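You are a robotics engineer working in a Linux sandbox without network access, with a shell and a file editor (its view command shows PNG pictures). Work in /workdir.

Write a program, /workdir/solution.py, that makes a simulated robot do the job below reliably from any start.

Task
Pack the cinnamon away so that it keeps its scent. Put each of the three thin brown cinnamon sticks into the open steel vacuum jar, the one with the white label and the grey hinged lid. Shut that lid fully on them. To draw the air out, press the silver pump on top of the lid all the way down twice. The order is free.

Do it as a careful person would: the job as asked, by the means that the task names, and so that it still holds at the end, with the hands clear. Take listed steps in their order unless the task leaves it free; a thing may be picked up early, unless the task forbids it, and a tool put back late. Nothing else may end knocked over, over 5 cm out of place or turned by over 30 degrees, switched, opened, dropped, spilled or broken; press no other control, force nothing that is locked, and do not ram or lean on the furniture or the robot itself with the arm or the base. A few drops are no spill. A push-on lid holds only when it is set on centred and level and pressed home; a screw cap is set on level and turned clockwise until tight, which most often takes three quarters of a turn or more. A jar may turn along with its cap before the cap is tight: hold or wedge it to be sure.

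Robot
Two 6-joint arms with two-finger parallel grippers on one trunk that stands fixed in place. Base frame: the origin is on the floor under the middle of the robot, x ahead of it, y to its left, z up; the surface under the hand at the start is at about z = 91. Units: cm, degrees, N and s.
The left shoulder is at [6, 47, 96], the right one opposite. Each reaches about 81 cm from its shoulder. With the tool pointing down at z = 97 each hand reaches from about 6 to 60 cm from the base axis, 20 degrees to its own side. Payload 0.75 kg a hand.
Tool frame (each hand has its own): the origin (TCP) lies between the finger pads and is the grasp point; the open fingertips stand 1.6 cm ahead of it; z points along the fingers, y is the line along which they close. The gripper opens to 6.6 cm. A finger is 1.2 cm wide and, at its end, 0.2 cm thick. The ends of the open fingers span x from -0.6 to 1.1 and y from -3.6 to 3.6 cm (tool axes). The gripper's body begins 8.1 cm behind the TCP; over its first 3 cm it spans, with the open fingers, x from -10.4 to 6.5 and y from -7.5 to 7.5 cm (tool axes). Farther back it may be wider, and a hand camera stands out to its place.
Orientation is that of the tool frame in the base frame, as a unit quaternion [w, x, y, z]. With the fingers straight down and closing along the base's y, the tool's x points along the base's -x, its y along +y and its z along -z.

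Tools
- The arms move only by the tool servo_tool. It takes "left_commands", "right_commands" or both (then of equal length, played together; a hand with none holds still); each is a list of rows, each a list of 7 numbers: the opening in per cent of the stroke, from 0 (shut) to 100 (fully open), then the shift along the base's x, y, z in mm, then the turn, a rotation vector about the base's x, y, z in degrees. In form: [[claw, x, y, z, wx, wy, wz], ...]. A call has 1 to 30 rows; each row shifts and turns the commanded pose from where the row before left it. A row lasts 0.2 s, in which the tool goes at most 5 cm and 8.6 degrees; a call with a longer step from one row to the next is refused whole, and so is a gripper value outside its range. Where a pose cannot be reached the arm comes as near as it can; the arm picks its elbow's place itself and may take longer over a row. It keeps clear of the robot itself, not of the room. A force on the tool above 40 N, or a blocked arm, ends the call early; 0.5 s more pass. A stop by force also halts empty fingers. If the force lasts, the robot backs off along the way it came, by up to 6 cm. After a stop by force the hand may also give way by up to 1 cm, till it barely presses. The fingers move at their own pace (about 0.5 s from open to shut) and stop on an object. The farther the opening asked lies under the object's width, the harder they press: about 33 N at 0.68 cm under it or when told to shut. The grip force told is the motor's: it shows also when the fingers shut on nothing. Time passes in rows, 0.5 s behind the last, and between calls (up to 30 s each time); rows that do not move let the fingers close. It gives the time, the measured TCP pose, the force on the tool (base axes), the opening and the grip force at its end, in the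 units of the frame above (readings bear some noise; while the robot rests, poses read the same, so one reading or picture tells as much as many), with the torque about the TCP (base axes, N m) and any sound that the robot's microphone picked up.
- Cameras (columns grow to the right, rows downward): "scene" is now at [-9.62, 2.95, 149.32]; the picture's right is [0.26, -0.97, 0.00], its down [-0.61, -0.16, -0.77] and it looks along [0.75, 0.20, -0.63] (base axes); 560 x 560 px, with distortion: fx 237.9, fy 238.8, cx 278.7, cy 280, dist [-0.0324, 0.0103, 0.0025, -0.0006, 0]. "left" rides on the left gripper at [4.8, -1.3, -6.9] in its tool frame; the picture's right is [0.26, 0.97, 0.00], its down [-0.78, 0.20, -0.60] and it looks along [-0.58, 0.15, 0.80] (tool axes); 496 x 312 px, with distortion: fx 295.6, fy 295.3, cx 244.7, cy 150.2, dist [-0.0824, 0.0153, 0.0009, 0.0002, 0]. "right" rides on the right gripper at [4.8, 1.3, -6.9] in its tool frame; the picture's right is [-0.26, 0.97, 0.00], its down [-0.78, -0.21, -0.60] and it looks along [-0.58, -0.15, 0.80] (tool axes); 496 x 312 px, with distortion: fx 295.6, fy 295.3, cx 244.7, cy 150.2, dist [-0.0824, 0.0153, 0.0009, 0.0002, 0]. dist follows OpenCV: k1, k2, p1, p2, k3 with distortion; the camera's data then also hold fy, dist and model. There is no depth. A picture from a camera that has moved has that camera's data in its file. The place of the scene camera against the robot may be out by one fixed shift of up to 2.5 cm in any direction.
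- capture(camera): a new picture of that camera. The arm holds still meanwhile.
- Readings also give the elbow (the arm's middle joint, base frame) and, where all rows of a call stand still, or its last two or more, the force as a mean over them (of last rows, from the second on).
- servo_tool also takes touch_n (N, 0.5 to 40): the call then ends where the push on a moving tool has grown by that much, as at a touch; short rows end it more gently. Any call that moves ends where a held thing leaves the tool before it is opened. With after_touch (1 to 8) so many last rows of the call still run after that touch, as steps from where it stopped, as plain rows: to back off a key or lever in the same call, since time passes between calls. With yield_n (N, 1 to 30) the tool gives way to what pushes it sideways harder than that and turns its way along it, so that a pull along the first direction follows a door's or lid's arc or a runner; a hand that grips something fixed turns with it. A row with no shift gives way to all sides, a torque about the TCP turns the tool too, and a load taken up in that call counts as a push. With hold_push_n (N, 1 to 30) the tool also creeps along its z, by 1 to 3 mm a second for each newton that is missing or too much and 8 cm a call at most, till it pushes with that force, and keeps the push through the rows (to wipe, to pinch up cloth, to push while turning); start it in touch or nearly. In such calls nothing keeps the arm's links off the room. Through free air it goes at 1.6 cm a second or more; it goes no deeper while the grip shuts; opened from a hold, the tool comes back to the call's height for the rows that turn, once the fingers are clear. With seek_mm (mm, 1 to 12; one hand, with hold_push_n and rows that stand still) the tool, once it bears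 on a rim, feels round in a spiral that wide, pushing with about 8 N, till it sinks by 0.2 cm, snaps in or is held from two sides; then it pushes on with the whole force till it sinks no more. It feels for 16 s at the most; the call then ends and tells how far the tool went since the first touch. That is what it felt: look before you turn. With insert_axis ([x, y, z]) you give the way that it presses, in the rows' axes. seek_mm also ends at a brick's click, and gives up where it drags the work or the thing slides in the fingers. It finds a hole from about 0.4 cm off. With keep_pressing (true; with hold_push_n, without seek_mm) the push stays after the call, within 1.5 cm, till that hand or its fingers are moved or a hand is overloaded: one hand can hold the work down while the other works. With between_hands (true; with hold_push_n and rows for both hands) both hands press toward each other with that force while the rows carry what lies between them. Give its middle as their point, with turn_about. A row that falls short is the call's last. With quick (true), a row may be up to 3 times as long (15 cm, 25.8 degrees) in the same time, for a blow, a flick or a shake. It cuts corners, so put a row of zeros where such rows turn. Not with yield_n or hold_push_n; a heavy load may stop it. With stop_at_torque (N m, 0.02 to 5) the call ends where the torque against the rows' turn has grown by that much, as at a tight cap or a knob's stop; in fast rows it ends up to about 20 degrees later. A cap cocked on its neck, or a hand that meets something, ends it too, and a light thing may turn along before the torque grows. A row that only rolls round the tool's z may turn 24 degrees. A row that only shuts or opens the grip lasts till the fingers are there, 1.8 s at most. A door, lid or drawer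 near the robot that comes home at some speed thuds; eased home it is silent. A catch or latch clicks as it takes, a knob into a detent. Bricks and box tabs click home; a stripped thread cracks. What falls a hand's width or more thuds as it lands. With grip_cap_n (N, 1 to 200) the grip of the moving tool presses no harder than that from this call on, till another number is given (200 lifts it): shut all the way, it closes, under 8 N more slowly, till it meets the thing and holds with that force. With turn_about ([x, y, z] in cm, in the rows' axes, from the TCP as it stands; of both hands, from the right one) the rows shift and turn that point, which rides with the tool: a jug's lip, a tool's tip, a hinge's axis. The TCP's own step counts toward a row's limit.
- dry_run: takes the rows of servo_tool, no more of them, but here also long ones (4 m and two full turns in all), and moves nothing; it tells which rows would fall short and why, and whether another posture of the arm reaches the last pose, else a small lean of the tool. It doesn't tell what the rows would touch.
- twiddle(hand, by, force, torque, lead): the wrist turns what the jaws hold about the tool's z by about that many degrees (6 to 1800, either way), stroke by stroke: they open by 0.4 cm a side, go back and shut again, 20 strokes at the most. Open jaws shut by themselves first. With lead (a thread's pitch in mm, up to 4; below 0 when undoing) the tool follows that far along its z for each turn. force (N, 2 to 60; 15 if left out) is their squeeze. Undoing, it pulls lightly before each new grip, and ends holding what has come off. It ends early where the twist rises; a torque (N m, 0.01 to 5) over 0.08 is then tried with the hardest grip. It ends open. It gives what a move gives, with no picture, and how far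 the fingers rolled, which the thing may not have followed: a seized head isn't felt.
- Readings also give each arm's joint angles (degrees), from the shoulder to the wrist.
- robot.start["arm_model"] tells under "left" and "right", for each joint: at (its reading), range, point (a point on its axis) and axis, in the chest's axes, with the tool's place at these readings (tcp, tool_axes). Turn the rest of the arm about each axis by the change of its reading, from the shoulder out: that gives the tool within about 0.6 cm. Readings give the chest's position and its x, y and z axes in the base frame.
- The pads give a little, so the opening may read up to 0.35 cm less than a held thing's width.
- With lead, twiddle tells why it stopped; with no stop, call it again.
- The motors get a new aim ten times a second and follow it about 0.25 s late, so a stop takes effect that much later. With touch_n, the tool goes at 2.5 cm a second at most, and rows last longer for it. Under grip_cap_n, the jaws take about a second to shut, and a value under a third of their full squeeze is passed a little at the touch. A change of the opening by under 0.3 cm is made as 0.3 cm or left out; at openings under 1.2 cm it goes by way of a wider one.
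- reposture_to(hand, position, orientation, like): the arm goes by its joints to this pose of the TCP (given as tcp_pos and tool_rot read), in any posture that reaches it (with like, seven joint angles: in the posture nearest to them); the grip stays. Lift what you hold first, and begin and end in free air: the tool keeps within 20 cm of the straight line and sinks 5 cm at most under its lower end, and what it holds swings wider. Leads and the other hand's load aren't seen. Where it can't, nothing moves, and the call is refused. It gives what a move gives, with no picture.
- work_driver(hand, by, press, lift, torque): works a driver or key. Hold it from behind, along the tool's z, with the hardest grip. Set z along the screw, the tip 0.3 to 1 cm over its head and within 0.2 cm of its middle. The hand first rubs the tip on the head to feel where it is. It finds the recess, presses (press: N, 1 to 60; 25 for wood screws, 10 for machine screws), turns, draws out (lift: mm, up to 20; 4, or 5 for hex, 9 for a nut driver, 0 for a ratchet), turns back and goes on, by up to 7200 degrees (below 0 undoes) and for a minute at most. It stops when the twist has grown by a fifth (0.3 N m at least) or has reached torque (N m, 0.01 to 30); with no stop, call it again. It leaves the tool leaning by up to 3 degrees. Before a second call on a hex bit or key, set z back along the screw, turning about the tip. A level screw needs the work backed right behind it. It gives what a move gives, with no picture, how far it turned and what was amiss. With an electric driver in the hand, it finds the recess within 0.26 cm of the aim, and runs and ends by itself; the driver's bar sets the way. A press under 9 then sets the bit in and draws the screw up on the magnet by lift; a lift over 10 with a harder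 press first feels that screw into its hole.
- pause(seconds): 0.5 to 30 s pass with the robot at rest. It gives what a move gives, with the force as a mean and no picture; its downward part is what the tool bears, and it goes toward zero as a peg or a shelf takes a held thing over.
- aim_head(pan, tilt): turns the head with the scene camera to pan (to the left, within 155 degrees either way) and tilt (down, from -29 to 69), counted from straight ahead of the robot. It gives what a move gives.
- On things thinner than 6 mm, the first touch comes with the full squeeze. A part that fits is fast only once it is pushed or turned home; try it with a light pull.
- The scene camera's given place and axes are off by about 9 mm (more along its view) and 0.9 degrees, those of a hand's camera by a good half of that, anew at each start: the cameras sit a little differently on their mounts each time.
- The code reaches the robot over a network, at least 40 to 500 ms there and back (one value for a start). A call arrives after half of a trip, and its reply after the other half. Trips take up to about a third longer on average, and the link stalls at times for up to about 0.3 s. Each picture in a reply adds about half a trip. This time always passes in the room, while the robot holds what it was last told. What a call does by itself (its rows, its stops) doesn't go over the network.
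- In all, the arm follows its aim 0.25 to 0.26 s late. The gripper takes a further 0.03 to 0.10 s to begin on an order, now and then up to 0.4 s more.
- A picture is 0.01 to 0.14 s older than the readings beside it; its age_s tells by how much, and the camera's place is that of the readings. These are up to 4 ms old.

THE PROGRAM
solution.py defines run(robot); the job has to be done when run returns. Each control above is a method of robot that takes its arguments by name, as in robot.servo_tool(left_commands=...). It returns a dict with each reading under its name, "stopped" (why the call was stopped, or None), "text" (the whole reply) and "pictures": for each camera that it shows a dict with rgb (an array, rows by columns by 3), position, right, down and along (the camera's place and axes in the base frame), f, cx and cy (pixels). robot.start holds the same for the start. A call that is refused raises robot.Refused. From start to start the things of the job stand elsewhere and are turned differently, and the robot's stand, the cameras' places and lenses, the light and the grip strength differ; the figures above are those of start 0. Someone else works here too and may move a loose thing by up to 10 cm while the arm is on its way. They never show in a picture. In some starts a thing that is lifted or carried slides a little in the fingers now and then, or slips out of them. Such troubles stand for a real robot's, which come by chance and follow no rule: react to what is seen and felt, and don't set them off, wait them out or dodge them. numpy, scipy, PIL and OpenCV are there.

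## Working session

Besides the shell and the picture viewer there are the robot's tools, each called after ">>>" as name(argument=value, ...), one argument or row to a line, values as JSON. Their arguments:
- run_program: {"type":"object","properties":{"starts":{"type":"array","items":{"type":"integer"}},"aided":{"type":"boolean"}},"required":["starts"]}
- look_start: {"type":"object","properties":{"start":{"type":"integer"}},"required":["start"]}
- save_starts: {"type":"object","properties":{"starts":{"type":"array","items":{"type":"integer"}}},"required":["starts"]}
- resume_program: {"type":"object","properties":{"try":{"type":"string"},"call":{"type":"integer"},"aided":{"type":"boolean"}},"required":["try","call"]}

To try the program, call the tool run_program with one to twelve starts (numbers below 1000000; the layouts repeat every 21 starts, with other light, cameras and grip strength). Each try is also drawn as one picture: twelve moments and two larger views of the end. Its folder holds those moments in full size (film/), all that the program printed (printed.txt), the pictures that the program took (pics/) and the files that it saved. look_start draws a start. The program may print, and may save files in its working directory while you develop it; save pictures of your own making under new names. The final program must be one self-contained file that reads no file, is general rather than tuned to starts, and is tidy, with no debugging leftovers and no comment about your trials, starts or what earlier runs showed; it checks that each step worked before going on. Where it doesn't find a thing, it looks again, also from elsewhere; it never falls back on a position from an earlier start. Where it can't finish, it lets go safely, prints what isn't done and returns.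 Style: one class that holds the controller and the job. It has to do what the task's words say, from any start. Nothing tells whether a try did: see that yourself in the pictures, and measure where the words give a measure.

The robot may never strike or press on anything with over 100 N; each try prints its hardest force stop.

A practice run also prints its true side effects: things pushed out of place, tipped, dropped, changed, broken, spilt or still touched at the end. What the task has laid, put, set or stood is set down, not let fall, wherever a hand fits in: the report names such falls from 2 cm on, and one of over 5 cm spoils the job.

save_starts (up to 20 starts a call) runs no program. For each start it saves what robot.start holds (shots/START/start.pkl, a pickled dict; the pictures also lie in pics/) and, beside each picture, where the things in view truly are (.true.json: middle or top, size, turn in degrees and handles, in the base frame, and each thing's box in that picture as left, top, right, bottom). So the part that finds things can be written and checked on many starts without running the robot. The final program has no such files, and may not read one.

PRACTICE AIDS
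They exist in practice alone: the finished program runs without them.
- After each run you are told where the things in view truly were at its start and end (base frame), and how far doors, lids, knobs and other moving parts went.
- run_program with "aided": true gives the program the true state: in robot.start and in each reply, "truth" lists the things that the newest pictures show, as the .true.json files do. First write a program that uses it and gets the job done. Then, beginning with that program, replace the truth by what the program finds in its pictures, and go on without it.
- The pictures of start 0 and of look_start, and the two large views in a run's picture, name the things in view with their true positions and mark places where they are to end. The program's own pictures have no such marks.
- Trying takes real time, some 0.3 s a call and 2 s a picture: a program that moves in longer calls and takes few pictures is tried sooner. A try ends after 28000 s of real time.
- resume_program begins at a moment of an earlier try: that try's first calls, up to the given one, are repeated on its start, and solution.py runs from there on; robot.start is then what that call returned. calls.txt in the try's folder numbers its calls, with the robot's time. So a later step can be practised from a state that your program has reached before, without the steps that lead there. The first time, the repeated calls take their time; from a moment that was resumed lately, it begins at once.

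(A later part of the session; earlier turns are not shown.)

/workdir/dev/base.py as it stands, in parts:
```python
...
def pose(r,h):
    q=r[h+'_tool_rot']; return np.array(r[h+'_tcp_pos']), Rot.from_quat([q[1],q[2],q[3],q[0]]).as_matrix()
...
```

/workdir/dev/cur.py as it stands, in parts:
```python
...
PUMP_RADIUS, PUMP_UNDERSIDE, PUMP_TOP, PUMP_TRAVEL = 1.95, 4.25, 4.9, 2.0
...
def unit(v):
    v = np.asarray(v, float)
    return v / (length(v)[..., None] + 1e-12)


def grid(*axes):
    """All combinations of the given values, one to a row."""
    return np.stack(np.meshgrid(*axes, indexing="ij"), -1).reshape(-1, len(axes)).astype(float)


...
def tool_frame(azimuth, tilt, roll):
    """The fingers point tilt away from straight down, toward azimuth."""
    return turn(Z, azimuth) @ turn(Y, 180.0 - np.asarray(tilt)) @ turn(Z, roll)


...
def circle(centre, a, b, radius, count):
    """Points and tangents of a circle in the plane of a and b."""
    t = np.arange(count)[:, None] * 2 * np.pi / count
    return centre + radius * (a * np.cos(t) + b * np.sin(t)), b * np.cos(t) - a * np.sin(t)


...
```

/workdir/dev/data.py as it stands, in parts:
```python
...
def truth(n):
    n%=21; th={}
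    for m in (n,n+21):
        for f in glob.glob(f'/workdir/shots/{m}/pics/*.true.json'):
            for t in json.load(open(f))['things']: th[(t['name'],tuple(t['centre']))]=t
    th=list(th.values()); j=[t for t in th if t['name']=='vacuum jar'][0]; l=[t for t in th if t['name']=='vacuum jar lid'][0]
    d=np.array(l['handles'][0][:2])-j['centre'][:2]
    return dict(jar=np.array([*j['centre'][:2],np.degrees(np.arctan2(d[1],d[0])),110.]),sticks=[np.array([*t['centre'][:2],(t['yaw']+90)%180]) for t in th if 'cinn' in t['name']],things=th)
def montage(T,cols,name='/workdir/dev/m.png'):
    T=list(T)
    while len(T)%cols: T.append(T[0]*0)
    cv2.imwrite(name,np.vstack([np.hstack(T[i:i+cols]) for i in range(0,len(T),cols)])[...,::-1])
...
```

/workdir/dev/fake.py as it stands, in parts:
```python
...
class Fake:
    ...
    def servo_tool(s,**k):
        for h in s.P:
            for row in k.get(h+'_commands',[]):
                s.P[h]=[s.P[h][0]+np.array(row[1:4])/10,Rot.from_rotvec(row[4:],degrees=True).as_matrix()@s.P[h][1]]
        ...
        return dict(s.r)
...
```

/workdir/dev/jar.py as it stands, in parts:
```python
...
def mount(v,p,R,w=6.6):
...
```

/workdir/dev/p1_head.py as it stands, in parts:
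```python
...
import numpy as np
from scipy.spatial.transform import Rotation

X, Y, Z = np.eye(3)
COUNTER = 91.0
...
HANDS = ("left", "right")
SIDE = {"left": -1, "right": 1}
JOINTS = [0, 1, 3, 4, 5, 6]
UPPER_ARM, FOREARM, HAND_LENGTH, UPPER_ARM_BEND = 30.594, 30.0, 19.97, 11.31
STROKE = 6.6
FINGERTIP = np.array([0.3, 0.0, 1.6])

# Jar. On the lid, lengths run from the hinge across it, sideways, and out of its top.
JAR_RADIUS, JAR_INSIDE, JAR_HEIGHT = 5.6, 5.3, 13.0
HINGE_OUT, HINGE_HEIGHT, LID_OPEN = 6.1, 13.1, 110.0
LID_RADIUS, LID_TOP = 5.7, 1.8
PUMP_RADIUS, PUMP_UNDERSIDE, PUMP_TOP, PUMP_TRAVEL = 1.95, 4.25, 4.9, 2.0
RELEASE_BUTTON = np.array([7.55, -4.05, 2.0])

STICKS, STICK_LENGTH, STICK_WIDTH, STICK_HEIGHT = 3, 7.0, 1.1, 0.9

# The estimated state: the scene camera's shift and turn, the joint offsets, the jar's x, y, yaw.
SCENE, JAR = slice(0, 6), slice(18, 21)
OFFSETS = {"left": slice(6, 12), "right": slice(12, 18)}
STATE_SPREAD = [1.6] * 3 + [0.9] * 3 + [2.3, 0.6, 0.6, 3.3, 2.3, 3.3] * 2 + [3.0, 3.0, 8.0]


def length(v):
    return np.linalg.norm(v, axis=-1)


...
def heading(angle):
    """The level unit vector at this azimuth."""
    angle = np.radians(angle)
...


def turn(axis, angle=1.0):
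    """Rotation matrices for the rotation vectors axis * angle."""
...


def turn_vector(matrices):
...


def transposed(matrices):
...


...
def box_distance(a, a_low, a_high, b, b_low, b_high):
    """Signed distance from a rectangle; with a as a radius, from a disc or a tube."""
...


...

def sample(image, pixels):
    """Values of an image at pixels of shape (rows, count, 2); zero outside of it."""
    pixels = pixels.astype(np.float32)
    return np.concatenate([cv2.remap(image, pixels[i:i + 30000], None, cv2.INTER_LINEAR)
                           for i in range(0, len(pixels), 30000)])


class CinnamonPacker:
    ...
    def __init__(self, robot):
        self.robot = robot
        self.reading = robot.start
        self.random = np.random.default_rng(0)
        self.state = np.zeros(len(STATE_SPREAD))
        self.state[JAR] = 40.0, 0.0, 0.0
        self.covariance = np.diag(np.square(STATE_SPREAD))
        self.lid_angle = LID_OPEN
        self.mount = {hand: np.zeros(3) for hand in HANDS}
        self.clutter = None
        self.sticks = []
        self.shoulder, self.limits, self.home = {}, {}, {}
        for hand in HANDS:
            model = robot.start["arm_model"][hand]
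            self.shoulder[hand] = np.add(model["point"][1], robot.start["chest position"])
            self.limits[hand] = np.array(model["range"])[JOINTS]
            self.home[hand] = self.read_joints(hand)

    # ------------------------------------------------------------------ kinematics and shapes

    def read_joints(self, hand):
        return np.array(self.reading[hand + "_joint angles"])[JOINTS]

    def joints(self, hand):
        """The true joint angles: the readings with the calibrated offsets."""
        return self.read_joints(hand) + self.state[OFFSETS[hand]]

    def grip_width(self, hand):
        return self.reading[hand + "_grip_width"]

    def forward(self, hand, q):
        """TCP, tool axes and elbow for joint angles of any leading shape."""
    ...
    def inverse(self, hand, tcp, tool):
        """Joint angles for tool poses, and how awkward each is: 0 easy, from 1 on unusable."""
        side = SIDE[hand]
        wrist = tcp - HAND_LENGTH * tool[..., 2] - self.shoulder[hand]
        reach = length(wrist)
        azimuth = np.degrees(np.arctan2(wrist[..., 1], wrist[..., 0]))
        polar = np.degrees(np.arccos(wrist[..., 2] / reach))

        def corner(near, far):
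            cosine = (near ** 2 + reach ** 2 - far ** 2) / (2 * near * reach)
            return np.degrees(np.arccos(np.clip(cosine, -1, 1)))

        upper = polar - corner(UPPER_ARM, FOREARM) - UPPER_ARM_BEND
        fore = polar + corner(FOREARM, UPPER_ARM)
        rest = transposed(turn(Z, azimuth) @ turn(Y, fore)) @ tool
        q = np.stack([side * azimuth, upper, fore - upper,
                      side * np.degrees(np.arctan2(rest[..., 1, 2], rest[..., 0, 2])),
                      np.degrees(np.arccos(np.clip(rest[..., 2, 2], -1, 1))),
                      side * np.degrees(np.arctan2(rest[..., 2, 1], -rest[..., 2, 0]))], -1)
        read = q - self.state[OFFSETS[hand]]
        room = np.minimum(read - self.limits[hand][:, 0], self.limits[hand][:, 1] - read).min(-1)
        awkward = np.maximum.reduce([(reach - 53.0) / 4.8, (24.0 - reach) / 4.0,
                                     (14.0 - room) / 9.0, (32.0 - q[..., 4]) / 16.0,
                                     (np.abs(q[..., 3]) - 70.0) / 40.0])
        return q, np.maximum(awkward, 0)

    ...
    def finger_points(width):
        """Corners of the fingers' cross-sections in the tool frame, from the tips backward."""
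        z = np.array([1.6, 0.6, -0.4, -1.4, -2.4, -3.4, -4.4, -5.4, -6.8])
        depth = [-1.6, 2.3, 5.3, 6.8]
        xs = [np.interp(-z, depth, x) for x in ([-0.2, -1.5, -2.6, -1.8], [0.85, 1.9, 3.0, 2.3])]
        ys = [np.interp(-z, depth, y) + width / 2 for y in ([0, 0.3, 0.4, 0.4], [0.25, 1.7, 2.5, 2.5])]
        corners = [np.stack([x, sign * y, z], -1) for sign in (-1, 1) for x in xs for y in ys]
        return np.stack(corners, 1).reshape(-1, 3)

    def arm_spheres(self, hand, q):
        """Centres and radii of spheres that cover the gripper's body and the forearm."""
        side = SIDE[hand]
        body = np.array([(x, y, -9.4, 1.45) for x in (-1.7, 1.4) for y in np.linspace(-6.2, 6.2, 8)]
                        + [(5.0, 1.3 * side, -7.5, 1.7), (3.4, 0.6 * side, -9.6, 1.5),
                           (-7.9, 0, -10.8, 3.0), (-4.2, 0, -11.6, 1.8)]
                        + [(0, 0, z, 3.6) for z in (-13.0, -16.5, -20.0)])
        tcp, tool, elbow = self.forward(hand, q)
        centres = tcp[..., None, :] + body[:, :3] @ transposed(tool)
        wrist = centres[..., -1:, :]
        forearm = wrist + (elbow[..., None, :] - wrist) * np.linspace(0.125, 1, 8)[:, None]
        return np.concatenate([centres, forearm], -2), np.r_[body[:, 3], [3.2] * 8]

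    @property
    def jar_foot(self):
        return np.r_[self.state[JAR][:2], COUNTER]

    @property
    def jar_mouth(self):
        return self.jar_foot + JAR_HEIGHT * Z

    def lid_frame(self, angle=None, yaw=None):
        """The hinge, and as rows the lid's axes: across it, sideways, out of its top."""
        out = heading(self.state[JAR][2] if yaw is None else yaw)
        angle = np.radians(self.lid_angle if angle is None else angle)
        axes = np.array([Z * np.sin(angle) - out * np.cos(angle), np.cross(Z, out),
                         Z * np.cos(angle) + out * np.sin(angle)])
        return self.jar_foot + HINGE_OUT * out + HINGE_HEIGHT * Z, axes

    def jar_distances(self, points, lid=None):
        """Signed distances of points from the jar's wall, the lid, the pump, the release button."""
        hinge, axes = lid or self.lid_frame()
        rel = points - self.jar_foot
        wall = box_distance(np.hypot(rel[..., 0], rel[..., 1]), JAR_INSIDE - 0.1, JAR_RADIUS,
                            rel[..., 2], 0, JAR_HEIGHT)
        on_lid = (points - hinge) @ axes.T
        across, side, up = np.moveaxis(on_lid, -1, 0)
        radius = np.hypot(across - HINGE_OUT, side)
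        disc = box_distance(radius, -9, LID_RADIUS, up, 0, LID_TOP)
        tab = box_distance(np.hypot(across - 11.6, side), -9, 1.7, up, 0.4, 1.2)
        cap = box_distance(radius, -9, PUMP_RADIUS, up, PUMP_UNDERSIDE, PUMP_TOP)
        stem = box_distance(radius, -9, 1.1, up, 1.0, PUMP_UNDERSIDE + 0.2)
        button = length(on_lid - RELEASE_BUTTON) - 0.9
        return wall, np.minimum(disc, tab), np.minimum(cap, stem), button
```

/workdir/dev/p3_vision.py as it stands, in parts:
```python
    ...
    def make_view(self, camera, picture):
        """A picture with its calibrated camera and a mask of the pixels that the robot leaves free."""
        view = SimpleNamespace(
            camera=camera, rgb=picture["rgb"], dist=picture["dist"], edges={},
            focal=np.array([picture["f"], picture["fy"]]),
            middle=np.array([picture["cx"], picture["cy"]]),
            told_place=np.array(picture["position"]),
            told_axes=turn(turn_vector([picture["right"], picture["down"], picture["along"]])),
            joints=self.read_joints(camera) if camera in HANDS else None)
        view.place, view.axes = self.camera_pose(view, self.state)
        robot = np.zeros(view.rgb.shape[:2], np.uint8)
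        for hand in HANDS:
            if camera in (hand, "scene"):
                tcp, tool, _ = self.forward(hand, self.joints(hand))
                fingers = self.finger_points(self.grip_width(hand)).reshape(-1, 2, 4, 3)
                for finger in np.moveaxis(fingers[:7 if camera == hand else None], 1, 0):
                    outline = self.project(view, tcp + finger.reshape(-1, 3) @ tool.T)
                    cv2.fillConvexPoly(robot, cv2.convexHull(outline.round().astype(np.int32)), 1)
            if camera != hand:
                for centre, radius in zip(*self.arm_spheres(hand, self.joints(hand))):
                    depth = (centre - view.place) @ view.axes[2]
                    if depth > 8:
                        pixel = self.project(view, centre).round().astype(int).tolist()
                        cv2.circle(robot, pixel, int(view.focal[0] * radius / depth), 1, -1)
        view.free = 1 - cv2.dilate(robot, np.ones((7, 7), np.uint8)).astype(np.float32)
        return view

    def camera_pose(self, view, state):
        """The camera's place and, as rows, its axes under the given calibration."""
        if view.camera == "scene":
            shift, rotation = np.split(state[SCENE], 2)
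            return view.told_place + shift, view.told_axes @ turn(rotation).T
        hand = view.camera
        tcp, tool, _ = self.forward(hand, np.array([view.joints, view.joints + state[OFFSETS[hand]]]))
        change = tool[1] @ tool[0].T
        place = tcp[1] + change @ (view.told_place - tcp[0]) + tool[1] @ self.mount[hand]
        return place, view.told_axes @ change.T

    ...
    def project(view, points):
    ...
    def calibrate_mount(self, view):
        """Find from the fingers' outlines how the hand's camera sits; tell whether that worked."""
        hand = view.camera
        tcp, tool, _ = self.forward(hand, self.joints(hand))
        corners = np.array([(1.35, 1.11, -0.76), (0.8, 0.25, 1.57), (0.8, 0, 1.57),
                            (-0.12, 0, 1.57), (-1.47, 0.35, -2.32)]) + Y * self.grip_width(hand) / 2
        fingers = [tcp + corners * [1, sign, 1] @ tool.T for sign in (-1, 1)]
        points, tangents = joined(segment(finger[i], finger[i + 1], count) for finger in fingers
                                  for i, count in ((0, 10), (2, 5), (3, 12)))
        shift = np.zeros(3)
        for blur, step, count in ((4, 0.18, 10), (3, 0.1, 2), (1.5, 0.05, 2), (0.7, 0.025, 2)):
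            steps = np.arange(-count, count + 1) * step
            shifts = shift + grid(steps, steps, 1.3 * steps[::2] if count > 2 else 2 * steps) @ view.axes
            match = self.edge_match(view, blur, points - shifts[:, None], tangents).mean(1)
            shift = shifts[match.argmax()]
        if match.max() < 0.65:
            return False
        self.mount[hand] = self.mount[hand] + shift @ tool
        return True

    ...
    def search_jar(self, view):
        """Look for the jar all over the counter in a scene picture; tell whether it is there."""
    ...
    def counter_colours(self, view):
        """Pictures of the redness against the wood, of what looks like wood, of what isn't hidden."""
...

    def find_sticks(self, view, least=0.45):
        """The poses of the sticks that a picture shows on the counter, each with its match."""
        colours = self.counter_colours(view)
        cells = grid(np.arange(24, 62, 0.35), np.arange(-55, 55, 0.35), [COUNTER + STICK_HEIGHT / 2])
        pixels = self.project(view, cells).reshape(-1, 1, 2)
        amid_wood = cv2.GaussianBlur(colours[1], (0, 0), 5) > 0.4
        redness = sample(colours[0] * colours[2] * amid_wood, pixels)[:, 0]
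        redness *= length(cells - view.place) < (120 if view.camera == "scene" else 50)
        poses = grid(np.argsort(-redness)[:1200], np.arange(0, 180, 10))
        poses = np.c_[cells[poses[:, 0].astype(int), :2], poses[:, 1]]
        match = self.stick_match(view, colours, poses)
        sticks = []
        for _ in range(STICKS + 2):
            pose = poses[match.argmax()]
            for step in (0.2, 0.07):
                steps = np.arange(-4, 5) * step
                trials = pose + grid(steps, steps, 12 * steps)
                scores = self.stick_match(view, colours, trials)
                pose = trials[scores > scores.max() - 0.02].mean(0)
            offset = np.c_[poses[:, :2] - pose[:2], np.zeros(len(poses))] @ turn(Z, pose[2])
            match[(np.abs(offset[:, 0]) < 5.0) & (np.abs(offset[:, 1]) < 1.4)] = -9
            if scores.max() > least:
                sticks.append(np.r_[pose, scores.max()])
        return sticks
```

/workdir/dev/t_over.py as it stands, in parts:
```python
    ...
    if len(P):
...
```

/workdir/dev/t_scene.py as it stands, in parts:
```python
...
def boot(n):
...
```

View /workdir/dev/m.png

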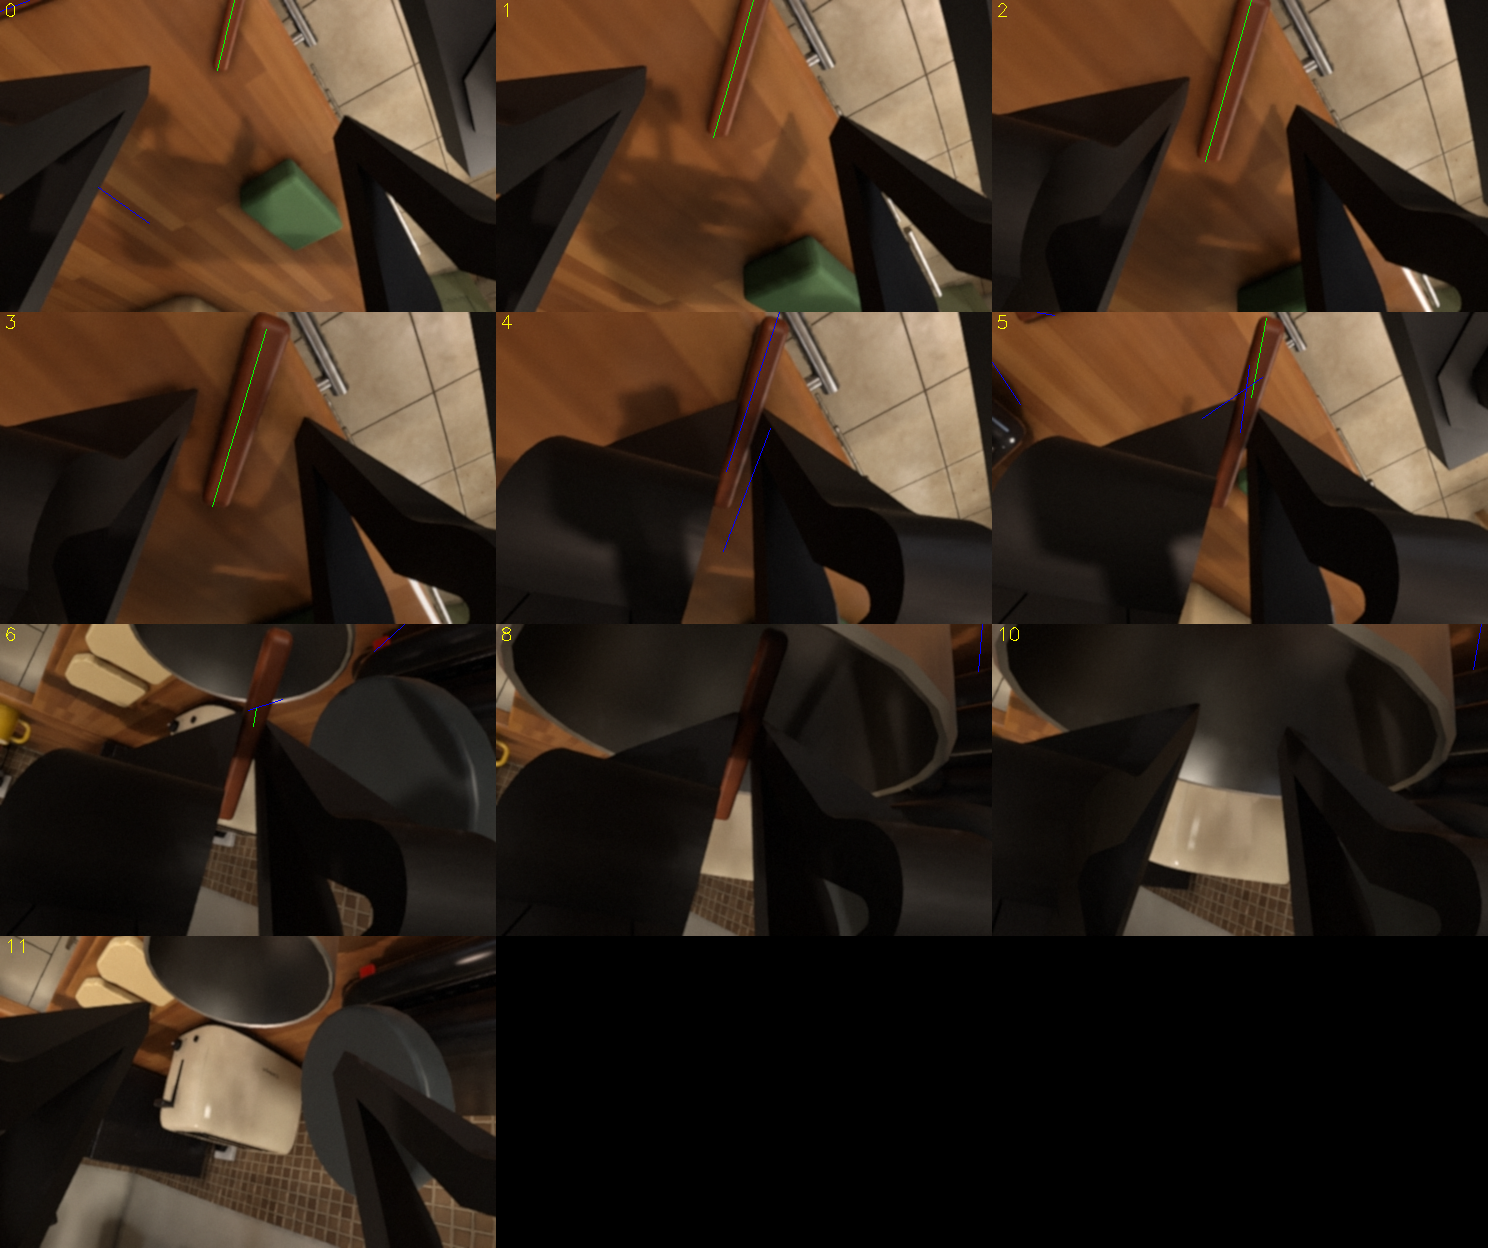

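```bash
cd /workdir; python3 - <<'E'
s=open('dev/p1_head.py').read()
s=s.replace("""from scipy.spatial.transform import Rotation
""","""from scipy import ndimage
from scipy.sparse.csgraph import dijkstra
from scipy.spatial.transform import Rotation
""")
s=s.replace("""STROKE = 6.6
FINGERTIP = np.array([0.3, 0.0, 1.6])
""","""JOINT_LEVER = np.array([0.8, 0.8, 0.6, 0.3, 0.35, 0.15])  # cm that the hand moves for a degree
JOINT_FRICTION = np.array([0.15, 0.9, 0.55, 0.3, 0.3, 0.3])
JOINT_SAG = np.array([0.0, 0.2, 0.45, 0.0, 0.0, 0.0])
FINGERTIP = np.array([0.3, 0.0, 1.6])
STROKE, GRASP_OPENING, RELEASE_OPENING = 6.6, 3.0, 1.9
""")
s=s.replace("""STICKS, STICK_LENGTH, STICK_WIDTH, STICK_HEIGHT = 3, 7.0, 1.1, 0.9
""","""STICKS, STICK_LENGTH, STICK_WIDTH, STICK_HEIGHT = 3, 7.0, 1.1, 0.9
PUMP_STROKES = 2

# The map of other things: the x and y of its cells, and the heights taken for those things.
MAP_STEP = 0.5
MAP_X, MAP_Y = np.arange(20, 66, MAP_STEP), np.arange(-60, 60, MAP_STEP)
LOW_THINGS, TALL_THINGS = 3.5, 16.0
""")
s=s.replace("""

def length(v):""","""

class Trouble(Exception):
    \"\"\"A step hasn't worked out.\"\"\"


def length(v):""",1)
s=s.replace("""def sample(image""","""def densified(corners, step):
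    \"\"\"A path through these joint angles, in steps of at most about so many cm.\"\"\"
    legs = [np.linspace(a, b, int(length((b - a) * JOINT_LEVER) / step) + 2)[1:]
            for a, b in zip(corners, corners[1:])]
    return np.vstack([corners[0]] + legs)


def shortfall(value, wanted, least):
    \"\"\"A cost: none from the wanted value on, 1 at the least one, and steep below that.\"\"\"
    part = np.maximum(wanted - value, 0) / (wanted - least)
    return part ** 2 + np.where(part > 1, INFEASIBLE * part, 0)


def sample(image""")
s=s.replace("""# The estimated state""","""INFEASIBLE = 100.0  # the cost from which on a plan can't be used

# The estimated state""")
i=s.index("        self.clutter = None"); j=s.index("    # ------------------------------------------------------------------ kinematics")
s=s[:i]+'''        self.clutter = {}
        self.counter_edge = None
        self.packed = 0
        self.strokes = 0
        self.arms = {hand: self.make_arm(hand) for hand in HANDS}

    def make_arm(self, hand):
        """What is kept of an arm. Its joint angles are those of the readings."""
        model, q = self.robot.start["arm_model"][hand], self.read_joints(hand)
        return SimpleNamespace(
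            shoulder=np.add(model["point"][1], self.robot.start["chest position"]),
            limits=np.array(model["range"])[JOINTS], home=q, rest=q, aim=q,
            sense=np.zeros(6), bias=np.zeros(6), opening=STROKE, mount=np.zeros(3), held=None)

'''+s[j:]
s=s.replace("        self.mount = {hand: np.zeros(3) for hand in HANDS}\n","")
s=s.replace("self.shoulder[hand]","self.arms[hand].shoulder")
s=s.replace("""        read = q - self.state[OFFSETS[hand]]
        room = np.minimum(read - self.limits[hand][:, 0], self.limits[hand][:, 1] - read).min(-1)
""","""        read, (low, high) = q - self.state[OFFSETS[hand]], self.arms[hand].limits.T
        room = np.minimum(read - low, high - read).min(-1)
""")
s=s.replace("""        corners = [np.stack([x, sign * y, z], -1) for sign in (-1, 1) for x in xs for y in ys]
""","""        xs.append(sum(xs) / 2)
        corners = [np.stack([x, sign * y, z], -1) for sign in (-1, 1) for x in xs for y in ys]
""").replace("Corners of the fingers' cross-sections","Points round the fingers' cross-sections")
s=s.replace("""    def grip_width(self, hand):""","""    def pose(self, hand):
        return self.forward(hand, self.joints(hand))[:2]

    def fingertip(self, hand):
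        tcp, tool = self.pose(hand)
        return tcp + tool @ FINGERTIP

    def grip_width(self, hand):""")
i=s.index("    def arm_spheres"); j=s.index("    @property\n    def jar_foot")
s=s[:i]+'''    def arm_spheres(self, hand, tcp, tool, elbow):
        """Centres and radii of spheres that cover the gripper's body and the forearm."""
        side = SIDE[hand]
        body = np.array([(x, y, -9.4, 1.45) for x in (-1.7, 1.4) for y in np.linspace(-6.2, 6.2, 8)]
                        + [(5.0, 1.3 * side, -7.5, 1.7), (3.4, 0.6 * side, -9.6, 1.5),
                           (-7.9, 0, -10.8, 3.0), (-4.2, 0, -11.6, 1.8)]
                        + [(0, 0, z, 3.6) for z in (-13.0, -16.5, -20.0)])
        centres = tcp[..., None, :] + body[:, :3] @ transposed(tool)
        wrist = centres[..., -1:, :]
        forearm = wrist + (elbow[..., None, :] - wrist) * np.linspace(0.125, 1, 8)[:, None]
        return np.concatenate([centres, forearm], -2), np.r_[body[:, 3], [3.2] * 8]

    def arm_shape(self, hand, q, opening, held=None):
        """Points and radii that cover the fingers, then the rest of the arm and a held stick."""
        tcp, tool, elbow = self.forward(hand, q)
        centres, radii = self.arm_spheres(hand, tcp, tool, elbow)
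        fingers = self.finger_points(opening)
        stick = np.empty((0, 3)) if held is None else np.linspace(*held, 7)
        placed = [tcp[..., None, :] + part @ transposed(tool) for part in (fingers, stick)]
        return (np.concatenate([placed[0], centres, placed[1]], -2),
                np.r_[np.zeros(len(fingers)), radii, np.full(len(stick), STICK_WIDTH / 2)])

'''+s[j:]
i=s.index("    def lid_frame")
s=s[:i]+'''    def lid_frame(self, angle=None, yaw=None):
        """The hinge, and as rows the lid's axes: across it, sideways, out of its top."""
        out = heading(self.state[JAR][2] if yaw is None else yaw)
        angle = np.radians(self.lid_angle if angle is None else angle)[..., None]
        across, up = Z * np.sin(angle) - out * np.cos(angle), Z * np.cos(angle) + out * np.sin(angle)
        axes = np.stack([across, np.cross(across, up), up], -2)
        return self.jar_foot + HINGE_OUT * out + HINGE_HEIGHT * Z, axes

    def jar_distances(self, points, lid=None):
        """Signed distances of points from the jar's wall, the lid, the pump, the release button."""
        hinge, axes = lid or self.lid_frame()
        rel = points - self.jar_foot
        wall = box_distance(np.hypot(rel[..., 0], rel[..., 1]), JAR_INSIDE - 0.1, JAR_RADIUS,
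                            rel[..., 2], 0, JAR_HEIGHT)
        on_lid = (points - hinge) @ transposed(axes)
        across, side, up = np.moveaxis(on_lid, -1, 0)
        radius = np.hypot(across - HINGE_OUT, side)
        disc = box_distance(radius, -9, LID_RADIUS, up, 0, LID_TOP)
        tab = box_distance(np.hypot(across - 11.6, side), -9, 1.7, up, 0.4, 1.2)
        cap = box_distance(radius, -9, PUMP_RADIUS, up, PUMP_UNDERSIDE, PUMP_TOP)
        stem = box_distance(radius, -9, 1.1, up, 1.0, PUMP_UNDERSIDE + 0.2)
        button = length(on_lid - RELEASE_BUTTON) - 0.9
        return wall, np.minimum(disc, tab), np.minimum(cap, stem), button

    def clutter_distance(self, points, height):
        """Signed distances of points from the other things of this height."""
        rows, columns = (np.clip(((points[..., i] - axis[0]) / MAP_STEP).round().astype(int),
                                 0, len(axis) - 1) for i, axis in enumerate((MAP_X, MAP_Y)))
        return box_distance(self.clutter[height][rows, columns], -99, 0, points[..., 2], 0, COUNTER + height)

    def clearance(self, hand, q, opening, held=None):
        """How far the arm stays from everything at these joint angles."""
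        points, radii = self.arm_shape(hand, q, opening, held)
        distances = [*self.jar_distances(points), points[..., 2] - COUNTER,
                     *(self.clutter_distance(points, height) for height in self.clutter)]
        return (np.minimum.reduce(distances) - radii).min(-1)
'''
open('dev/p1_head.py','w').write(s)
E
python3 -c "
import numpy as np
Z=np.array([0,0,1.]);out=np.array([1.,0,0]);a=.3
ac=Z*np.sin(a)-out*np.cos(a);up=Z*np.cos(a)+out*np.sin(a);print(np.cross(ac,up),np.cross(Z,out))"
cat > dev/p2_motion.py <<'E'

    # ------------------------------------------------------------------ moving

    def joint_lead(self, hand, q, sense):
        """How far the aim must lead joints that move in this sense, against friction and sag."""
        tcp, tool, _ = self.forward(hand, q)
        stretch = length((tcp - HAND_LENGTH / 2 * tool[..., 2] - self.arms[hand].shoulder)[..., :2])
        load = (stretch[..., None] - 28) * [0, 1, 0, 0, 0, 0]
        return 0.8 * sense * (JOINT_FRICTION + 0.02 * load) - JOINT_SAG - 0.04 * load

    def servo(self, hand, steps):
        """Send rows of shifts and turns with the arm's opening; raise Trouble if they end early."""
        arm = self.arms[hand]
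        rows = [[100 * arm.opening / STROKE, *map(float, step)] for step in steps]
        for first in range(0, len(rows), 30):
            self.reading = self.robot.servo_tool(**{hand + "_commands": rows[first:first + 30]})
            reason = self.reading["stopped"] or next((key for key in self.reading if "out of reach" in key), None)
            if reason:
                arm.rest = self.read_joints(hand)
                arm.aim = arm.rest + self.joint_lead(hand, arm.rest, arm.sense) + arm.bias
                raise Trouble(reason)

    def grip(self, hand, opening):
        if opening != self.arms[hand].opening:
            self.arms[hand].opening = opening
            self.servo(hand, np.zeros((1, 6)))

    def follow(self, hand, waypoints, pace=3.0, touching=False):
        """Move through true joint angles at so many cm a row.

        After a free move, what the arm is off by is learnt as a bias. After one that may have
        touched something, the next move goes on from where the arm was meant to be.
        """
        arm = self.arms[hand]
        path = densified(np.vstack([arm.rest, waypoints - self.state[OFFSETS[hand]]]), 0.4)
        senses = [arm.sense]
        for step in np.diff(path, axis=0):
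            senses.append(np.clip(senses[-1] + step / 0.08, -1, 1))
        aims = path + self.joint_lead(hand, path, np.array(senses)) + arm.bias
        aims = densified(np.vstack([arm.aim, aims]), 0.5)
        steps = self.tool_steps(hand, aims)
        way = np.r_[0, np.cumsum(np.maximum(length(steps[:, :3]) / 10, length(steps[:, 3:]) / 2.5) + 1e-6)]
        marks = np.linspace(0, way[-1], int(way[-1] / pace) + 2)
        aims = np.stack([np.interp(marks, way, column) for column in aims.T], -1)
        arm.sense = senses[-1]
        self.servo(hand, self.tool_steps(hand, aims))
        arm.aim, arm.rest = aims[-1], path[-1] if touching else self.read_joints(hand)
        if not touching:
            if length((arm.rest - path[-1]) * JOINT_LEVER) > 4.0:
                raise Trouble("the arm was held up")
            arm.bias = arm.aim - arm.rest - self.joint_lead(hand, arm.rest, arm.sense)

    def tool_steps(self, hand, q):
        """The shifts in mm and the turns between successive joint angles."""
        tcp, tool, _ = self.forward(hand, q)
        return np.c_[10 * np.diff(tcp, axis=0), turn_vector(tool[1:] @ transposed(tool[:-1]))]

    def glide(self, hand, tcp, tool, pace=1.0, touching=False):
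        """Move the tool along a straight line."""
        start, start_tool, _ = self.forward(hand, self.arms[hand].rest + self.state[OFFSETS[hand]])
        parts = np.linspace(0, 1, int(length(tcp - start)) + 2)[1:]
        tools = turn(turn_vector(tool @ start_tool.T), parts) @ start_tool
        self.follow(hand, self.inverse(hand, start + parts[:, None] * (tcp - start), tools)[0], pace, touching)

    def settle(self, hand, tcp, tool, tolerance=0.2):
        """Work off what the soft joints leave of the way to a nearby pose."""
        for _ in range(4):
            if length(self.fingertip(hand) - tcp - tool @ FINGERTIP) < tolerance:
                break
            self.follow(hand, self.inverse(hand, tcp, tool)[0], 1.5)

    def press(self, hand, tcp, tool, step, count):
        """Aim at a pose and then lower, step by step; tell whether the hand has come to a stand."""
        self.glide(hand, tcp, tool, 0.6, touching=True)
        for index in range(1, count + 1):
            before = self.fingertip(hand)[2]
            self.glide(hand, tcp - index * step * Z, tool, 0.4, touching=True)
            if before - self.fingertip(hand)[2] < 0.35 * step:
                return True
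        return False

    def travel(self, hand, goal, margin=2.5, pace=3.0):
        """Go round everything to these joint angles."""
        for room in (margin, margin / 2):
            waypoints = self.find_way(hand, self.joints(hand), goal, room)
            if waypoints is not None:
                return self.follow(hand, waypoints, pace)
        raise Trouble("there is no free way for the arm")

    def go_home(self, hand):
        """Bring an arm out of the way; open an empty hand only once it is there."""
        arm = self.arms[hand]
        if length((self.read_joints(hand) - arm.home) * JOINT_LEVER) > 5:
            self.travel(hand, arm.home + self.state[OFFSETS[hand]])
        if arm.held is None:
            self.grip(hand, STROKE)
E
```

```text
[ 0.  1. -0.] [0. 1. 0.]
```

```bash
cd /workdir; cat > dev/p4_plan.py <<'E'

    # ------------------------------------------------------------------ planning

    def find_way(self, hand, start, goal, margin):
        """Waypoints of a short way that keeps the margin, which narrows toward ends that lack it."""
        arm = self.arms[hand]
        ends = np.array([start, goal])
        room = self.clearance(hand, ends, arm.opening, arm.held)

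        def free(q):
            away = length((q[:, None] - ends) * JOINT_LEVER)
            needed = np.minimum((room + 0.2 * away).min(1) - 0.25, margin)
            return self.clearance(hand, q, arm.opening, arm.held) >= needed

        tcp, tool, _ = self.forward(hand, ends)
        up, back = grid([0, 4, 9, 15], [0, 4, 9])[1:].T[..., None, None]
        drawn_back = self.inverse(hand, tcp + up * Z - back * tool[..., 2], tool)[0].reshape(-1, 6)
        between = start + self.random.uniform(0, 1, (300, 1)) * (goal - start)
        nodes = np.vstack([drawn_back, between + self.random.normal(size=(300, 6)) * [14, 18, 14, 15, 18, 10]])
        tcp, tool, _ = self.forward(hand, nodes)
        nodes = nodes[(self.inverse(hand, tcp, tool)[1] < 1) & (tcp[:, 0] > self.counter_edge - 6) & free(nodes)]
        nodes = np.vstack([ends, nodes[:90]])
        costs = length((nodes[:, None] - nodes) * JOINT_LEVER) + 3.0
        for _ in range(500):
            previous = dijkstra(costs, indices=1, return_predecessors=True)[1]
            if previous[0] < 0:
                break
            way = [0]
            while way[-1] != 1:
                way.append(previous[way[-1]])
            blocked = [(a, b) for a, b in zip(way, way[1:]) if not free(densified(nodes[[a, b]], 1.2)).all()]
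            if not blocked:
                return nodes[way[1:]]
            for a, b in blocked:
                costs[a, b] = costs[b, a] = 0
        return None

    def optimise(self, hand, poses, cost, bounds, start=None):
        """The best plan out of a family, by a random search that narrows.

        poses gives for each choice a row of TCPs and of tool axes. cost is added to that of
        their awkwardness; it takes the choices, the TCPs, the tool axes and the joint angles.
        """
        def total(choices):
            tcp, tool = poses(choices)
            q, awkward = self.inverse(hand, tcp, tool)
            costs = 3 * shortfall(-awkward.max(1), 0, -1)
            hopeful = np.argsort(costs)[:700]
            costs[hopeful] += cost(choices[hopeful], tcp[hopeful], tool[hopeful], q[hopeful])
            return hopeful[np.argsort(costs[hopeful])], costs

        low, high = np.array(bounds, float).T
        choices = self.random.uniform(low, high, (2500, len(low))) if start is None else start[None]
        for scale in (0.12, 0.08, 0.05, 0.03, 0.02, 0.01)[0 if start is None else 3:]:
            best = choices[total(choices)[0][:16]]
            noise = self.random.normal(size=(256 // len(best), *best.shape)) * scale * (high - low)
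            choices = np.vstack([best, np.clip(best + noise, low, high).reshape(-1, len(low))])
        order, costs = total(choices)
        tcp, tool = (part[0] for part in poses(choices[order[:1]]))
        return SimpleNamespace(hand=hand, choice=choices[order[0]], cost=costs[order[0]],
                               tcp=tcp, tool=tool, q=self.inverse(hand, tcp, tool)[0])

    @staticmethod
    def best_plan(plans, purpose):
        plan = min(plans, key=lambda plan: plan.cost)
        if plan.cost >= INFEASIBLE:
            raise Trouble(f"no arm has the reach and the room to {purpose}")
        return plan

    def azimuths(self, hand, target, span):
        """The directions that lie within span of that from the shoulder to the target."""
        x, y, _ = target - self.arms[hand].shoulder
        return np.degrees(np.arctan2(y, x)) + np.array([-span, span])

    def plan_look(self, hand, target, margin, rolls=(-170, 170), steep=False):
        """A pose from which the hand's camera sees the target; if steep, from above and past the jar."""
        lens, sight = np.array([4.8, 1.3 * SIDE[hand], -6.9]), unit([-0.45, -0.12 * SIDE[hand], 0.88])

        def poses(choices):
            azimuth, tilt, roll, distance = choices.T[..., None]
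            tool = tool_frame(azimuth, tilt, roll)
            return target - distance[..., None] * (tool @ sight) - tool @ lens, tool

        def cost(choices, tcp, tool, q):
            _, tilt, _, distance = choices.T
            line = tool @ sight
            slope = np.degrees(np.arcsin(-line[:, 0, 2]))
            costs = (shortfall(self.clearance(hand, q[:, 0], STROKE), margin + 1.5, margin)
                     + ((distance - 26) / 6) ** 2 + (tilt / 45) ** 2)
            if not steep:
                return costs + ((slope - 50) / 15) ** 2
            passing = np.minimum.reduce(self.jar_distances(target - np.arange(1, 28)[:, None] * line))
            return costs + ((slope - 75) / 15) ** 2 + 3 * shortfall(passing.min(1), 3.0, 0.0)

        return self.optimise(hand, poses, cost, [self.azimuths(hand, target, 60), (0, 70), rolls, (18, 42)])

    def plan_grasp(self, hand, stick, start=None):
        """Poses from hovering over a stick down to where the fingers shut on it."""
        centre = np.r_[stick[:2], COUNTER + STICK_HEIGHT / 2]
        fingers = len(self.finger_points(0))

        def poses(choices):
            pitch, lean, twist, along, flip = choices.T[..., None]
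            direction = stick[2] + 180 * np.round(flip)
            tool = turn(Z, direction + twist) @ turn(X, lean) @ turn(Y, 180 + pitch)
            tcp = centre + along[..., None] * heading(direction) - tool @ (FINGERTIP - 0.3 * Z)
            return tcp - np.array([[4.0], [2.0], [0.0]]) * tool[..., 2], tool.repeat(3, 1)

        def cost(choices, tcp, tool, q):
            points, radii = self.arm_shape(hand, q, GRASP_OPENING)
            jar, tall, low, counter = ((distance - radii).min((1, 2)) for distance in (
                np.minimum.reduce(self.jar_distances(points)), self.clutter_distance(points, TALL_THINGS),
                self.clutter_distance(points, LOW_THINGS),
                np.where(np.arange(len(radii)) < fingers, 99, points[..., 2] - COUNTER)))
            return (np.square(choices[:, :4] / [35, 14, 12, 1.3]).sum(1) + 5 * shortfall(jar, 2.2, 0.5)
                    + 2 * shortfall(tall, 2.0, -1.5) + shortfall(low, 1.0, -2.5)
                    + 3 * shortfall(counter, 2.5, 1.0))

        bounds = [(-55, 55), (-35, 35), (-25, 25), (-2.2, 2.2), (0, 1)]
        plan = self.optimise(hand, poses, cost, bounds, start)
        ends = centre + np.outer([-0.5, 0.5], STICK_LENGTH * heading(stick[2]))
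        plan.held = (ends - plan.tcp[-1]) @ plan.tool[-1] * [1, 0, 1]
        plan.stick = stick
        return plan

    def plan_placing(self, hand, held, start=None):
        """Poses that take a held stick from over the jar's mouth as deep into it as the hand fits."""
        def poses(choices):
            azimuth, tilt, roll, _, _, depth, slant = choices.T[..., None]
            tool = tool_frame(azimuth, tilt, roll)
            tcp = self.jar_mouth + choices[:, None, 3:6] * [1, 1, -1] - tool @ held.mean(0)
            out = Z - slant[..., None] * (tool[..., 2] + Z)
            rise = depth + np.abs(tool[..., 2, :] @ (held[1] - held[0])) / 2 + 3.0
            way = np.linspace(1, 0, 5) * rise / out[..., 2]
            return tcp + way[..., None] * out, tool.repeat(5, 1)

        def cost(choices, tcp, tool, q):
            ends = tcp[:, -1:] + held @ transposed(tool[:, -1]) - self.jar_mouth
            inside = JAR_INSIDE - STICK_WIDTH / 2 - length(ends[..., :2]).max(1)
            room = self.clearance(hand, q, RELEASE_OPENING, held)
            return (4 * shortfall(room.min(1), 1.5, 0.5) + 2 * shortfall(inside, 1.5, 0.5)
                    + shortfall(room[:, 0], 2.5, 0.5) + 0.35 * (ends[..., 2].min(1) + JAR_HEIGHT)
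                    + shortfall(choices[:, 5], 1.5, -2.0))

        bounds = [self.azimuths(hand, self.jar_foot, 75), (0, 70), (-175, 175),
                  (-2.5, 2.5), (-2.5, 2.5), (-1.5, 8), (0, 1)]
        return self.optimise(hand, poses, cost, bounds, start)

    def plan_shutting(self, hand):
        """Poses in which the shut fingers push the lid over, near its free edge, till it is down."""
        angles = np.linspace(self.lid_angle + 14, 0, 9)
        hinge, axes = self.lid_frame(angles)
        lids = self.lid_frame(np.minimum(angles, self.lid_angle))
        fingers = self.finger_points(0)
        parts = np.linspace(0, 1, len(angles))

        def poses(choices):
            azimuth, tilt, end_azimuth, end_tilt, roll, bearing = choices.T[..., None]
            tool = tool_frame(azimuth + parts * (end_azimuth - azimuth), tilt + parts * (end_tilt - tilt), roll)
            spot = (HINGE_OUT, 0, LID_TOP) + (LID_RADIUS - 1.2) * heading(bearing)
            on_lid = spot[..., None, :] + (fingers - FINGERTIP) @ transposed(axes @ tool)
            over = np.hypot(on_lid[..., 0] - HINGE_OUT, on_lid[..., 1]) < LID_RADIUS + 0.3
            spot = spot + ((LID_TOP - on_lid[..., 2]) * over).max(-1)[..., None] * Z
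            return hinge + (spot[..., None, :] @ axes)[..., 0, :] - tool @ FINGERTIP, tool

        def cost(choices, tcp, tool, q):
            points, radii = self.arm_shape(hand, q, 0)
            wall, lid, pump, button = (distance - radii for distance in self.jar_distances(points, lids))
            body = np.minimum(wall, lid)[..., len(fingers):]
            tall = self.clutter_distance(points, TALL_THINGS) - radii
            facing = (tool[..., 2] * axes[:, 2]).sum(-1)
            return (3 * shortfall(np.minimum(pump, button).min((1, 2)), 1.6, 0.4)
                    + 2 * shortfall(body.min((1, 2)), 2.5, 0.8) + 2 * shortfall(tall.min((1, 2)), 1.5, -2.0)
                    + 2 * shortfall(lid[:, 0].min(1), 1.6, 0.6) + 3 * shortfall(-facing.max(1), 0.1, -0.75)
                    + 2 * shortfall(-facing[:, -1], 0.85, 0.4) + (choices[:, 5] / 40) ** 2
                    + np.square((choices[:, 2:4] - choices[:, :2]) / 50).sum(1))

        azimuths = self.azimuths(hand, self.jar_foot, 85)
        return self.optimise(hand, poses, cost, [azimuths, (0, 85), azimuths, (0, 65), (-175, 175), (-75, 75)])

    def plan_pumping(self, hand):
        """Poses of the shut fingers over the pump, on its cap, and with the cap all the way down."""
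        top = self.jar_foot + (HINGE_HEIGHT + PUMP_TOP) * Z
        tips = self.finger_points(0)[:12]

        def poses(choices):
            tool = tool_frame(*choices.T[..., None])
            tcp = top - tool @ FINGERTIP - ((tips - FINGERTIP) @ transposed(tool))[..., 2:].min(-2) * Z
            return tcp + np.outer([1.8, 0, -PUMP_TRAVEL, -PUMP_TRAVEL - 2], Z), tool.repeat(4, 1)

        def cost(choices, tcp, tool, q):
            points, radii = self.arm_shape(hand, q[:, 2], 0)
            button = (self.jar_distances(points)[3] - radii).min(1)
            return (choices[:, 1] / 25) ** 2 + (choices[:, 2] / 300) ** 2 + 2 * shortfall(button, 2.8, 1.0)

        return self.optimise(hand, poses, cost, [self.azimuths(hand, top, 50), (0, 62), (-150, 150)])
E
python3 - <<'E'
s=open('/workdir/dev/p3_vision.py').read()
s=s.replace("""                tcp, tool, _ = self.forward(hand, self.joints(hand))
                fingers = self.finger_points(self.grip_width(hand)).reshape(-1, 2, 4, 3)
""","""                fingers = self.finger_points(self.grip_width(hand)).reshape(-1, 2, 6, 3)
""")
s=s.replace("""        for hand in HANDS:
            if camera in (hand, "scene"):
""","""        for hand in HANDS:
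            tcp, tool, elbow = self.forward(hand, self.joints(hand))
            if camera in (hand, "scene"):
""")
s=s.replace("self.arm_spheres(hand, self.joints(hand))","self.arm_spheres(hand, tcp, tool, elbow)")
s=s.replace("tool[1] @ self.mount[hand]","tool[1] @ self.arms[hand].mount")
s=s.replace("self.mount[hand] = self.mount[hand] + shift @ tool","self.arms[hand].mount += shift @ tool")
s=s.replace("""        tcp, tool, _ = self.forward(hand, self.joints(hand))
        corners = np.array""","""        tcp, tool = self.pose(hand)
        corners = np.array""")
s=s.replace("least=0.45):","least=0.6):")
s+='''
    def map_clutter(self, view):
        """Map what else stands on the counter. Things that reach far back count as tall."""
        _, wooden, shown = self.counter_colours(view)
        pixels = self.project(view, grid(MAP_X, MAP_Y, [COUNTER]).reshape(len(MAP_X), -1, 3))
        hidden = sample(cv2.erode(shown, np.ones((7, 7), np.uint8)), pixels) < 0.5
        nearest = ndimage.distance_transform_edt(hidden, return_distances=False, return_indices=True)
        wood = (sample(wooden, pixels) > 0.5)[tuple(nearest)]
        edge = np.argmax(wood.mean(1) > 0.6) + int(3 / MAP_STEP)
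        self.counter_edge = MAP_X[edge]
        wood[:edge] = True
        labels, _ = ndimage.label(ndimage.binary_opening(~wood, np.ones((5, 5))))
        tall = np.isin(labels, labels[-6:]) & (labels > 0)
        for height, taken in ((LOW_THINGS, labels > 0), (TALL_THINGS, tall)):
            taken[-1] = True
            self.clutter[height] = MAP_STEP * (ndimage.distance_transform_edt(~taken)
                                               - ndimage.distance_transform_edt(taken))
'''
open('/workdir/dev/p3_vision.py','w').write(s)
E
cat > dev/build.sh <<'E'
#!/bin/bash
# build.sh -> dev/cur.py ; build.sh final -> solution.py ; build.sh dev -> solution.py with log + watchdog
cd /workdir/dev
cat p1_head.py p2_motion.py p3_vision.py p4_plan.py p5_job.py > cur.py
[ "$1" = final ] && cp cur.py ../solution.py
[ "$1" = dev ] && cat cur.py devlog.py > ../solution.py
python3 -m py_compile cur.py; wc -l cur.py
E
chmod +x dev/build.sh; touch dev/p5_job.py; dev/build.sh
cat > dev/t_plan.py <<'E'
from t_over import *
T=[]
def setup(n):
    c,v=boot(n);c.search_jar(v); tr=truth(n)
    sh=tr['jar'][:2]-c.state[18:20]; c.state[:2]+=sh; c.state[18:]=tr['jar'][:3]; v.place,v.axes=c.camera_pose(v,c.state)
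    c.map_clutter(v); return c,v,tr
if __name__=='__main__':
  for n in range(int(sys.argv[1]),int(sys.argv[2])):
    c,v,tr=setup(n); print('==',n,tr['jar'],'edge',c.counter_edge)
    im=np.zeros((*c.clutter[S.LOW_THINGS].shape,3),np.uint8); im[c.clutter[S.LOW_THINGS]<0]=(0,200,0); im[c.clutter[S.TALL_THINGS]<0]=(200,0,0)
    f=lambda p:(int((p[1]+60)*2),int((p[0]-20)*2)); cv2.circle(im,f(tr['jar']),11,(255,255,255))
    for s in tr['sticks']: d=3.5*S.heading(s[2])[:2]; cv2.line(im,f(s[:2]-d),f(s[:2]+d),(255,200,0))
    cv2.line(im,f((c.counter_edge,-60)),f((c.counter_edge,60)),(90,90,255))
    T.append(cv2.resize(im[::-1,::-1],None,fx=2,fy=2))
    if len(sys.argv)>3: continue
    for s in tr['sticks']:
        t=time.time(); P=[c.plan_grasp(h,s) for h in S.HANDS]; p=min(P,key=lambda p:p.cost); t1=time.time(); q=c.plan_placing(p.hand,p.held)
        print(s,p.hand[0],'%.1f'%p.cost,p.choice.round(1),'(%.0f) | place %.1f'%(max(x.cost for x in P),q.cost),q.choice.round(1),'room %.2f'%c.clearance(p.hand,q.q,1.9,p.held).min(),'%.1fs %.1fs'%(t1-t,time.time()-t1))
    t=time.time(); P=[c.plan_shutting(h) for h in S.HANDS]; print('  lid',[('%.1f'%p.cost,p.choice.round().tolist()) for p in P],'%.1fs'%(time.time()-t))
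    c.lid_angle=0; P=[c.plan_pumping(h) for h in S.HANDS]; print('  pump',[('%.1f'%p.cost,p.choice.round().tolist()) for p in P])
  montage(T,3)
E
OMP_NUM_THREADS=1 timeout 500 python3 dev/t_plan.py 0 21 map > /dev/null
```

```text
902 cur.py
```

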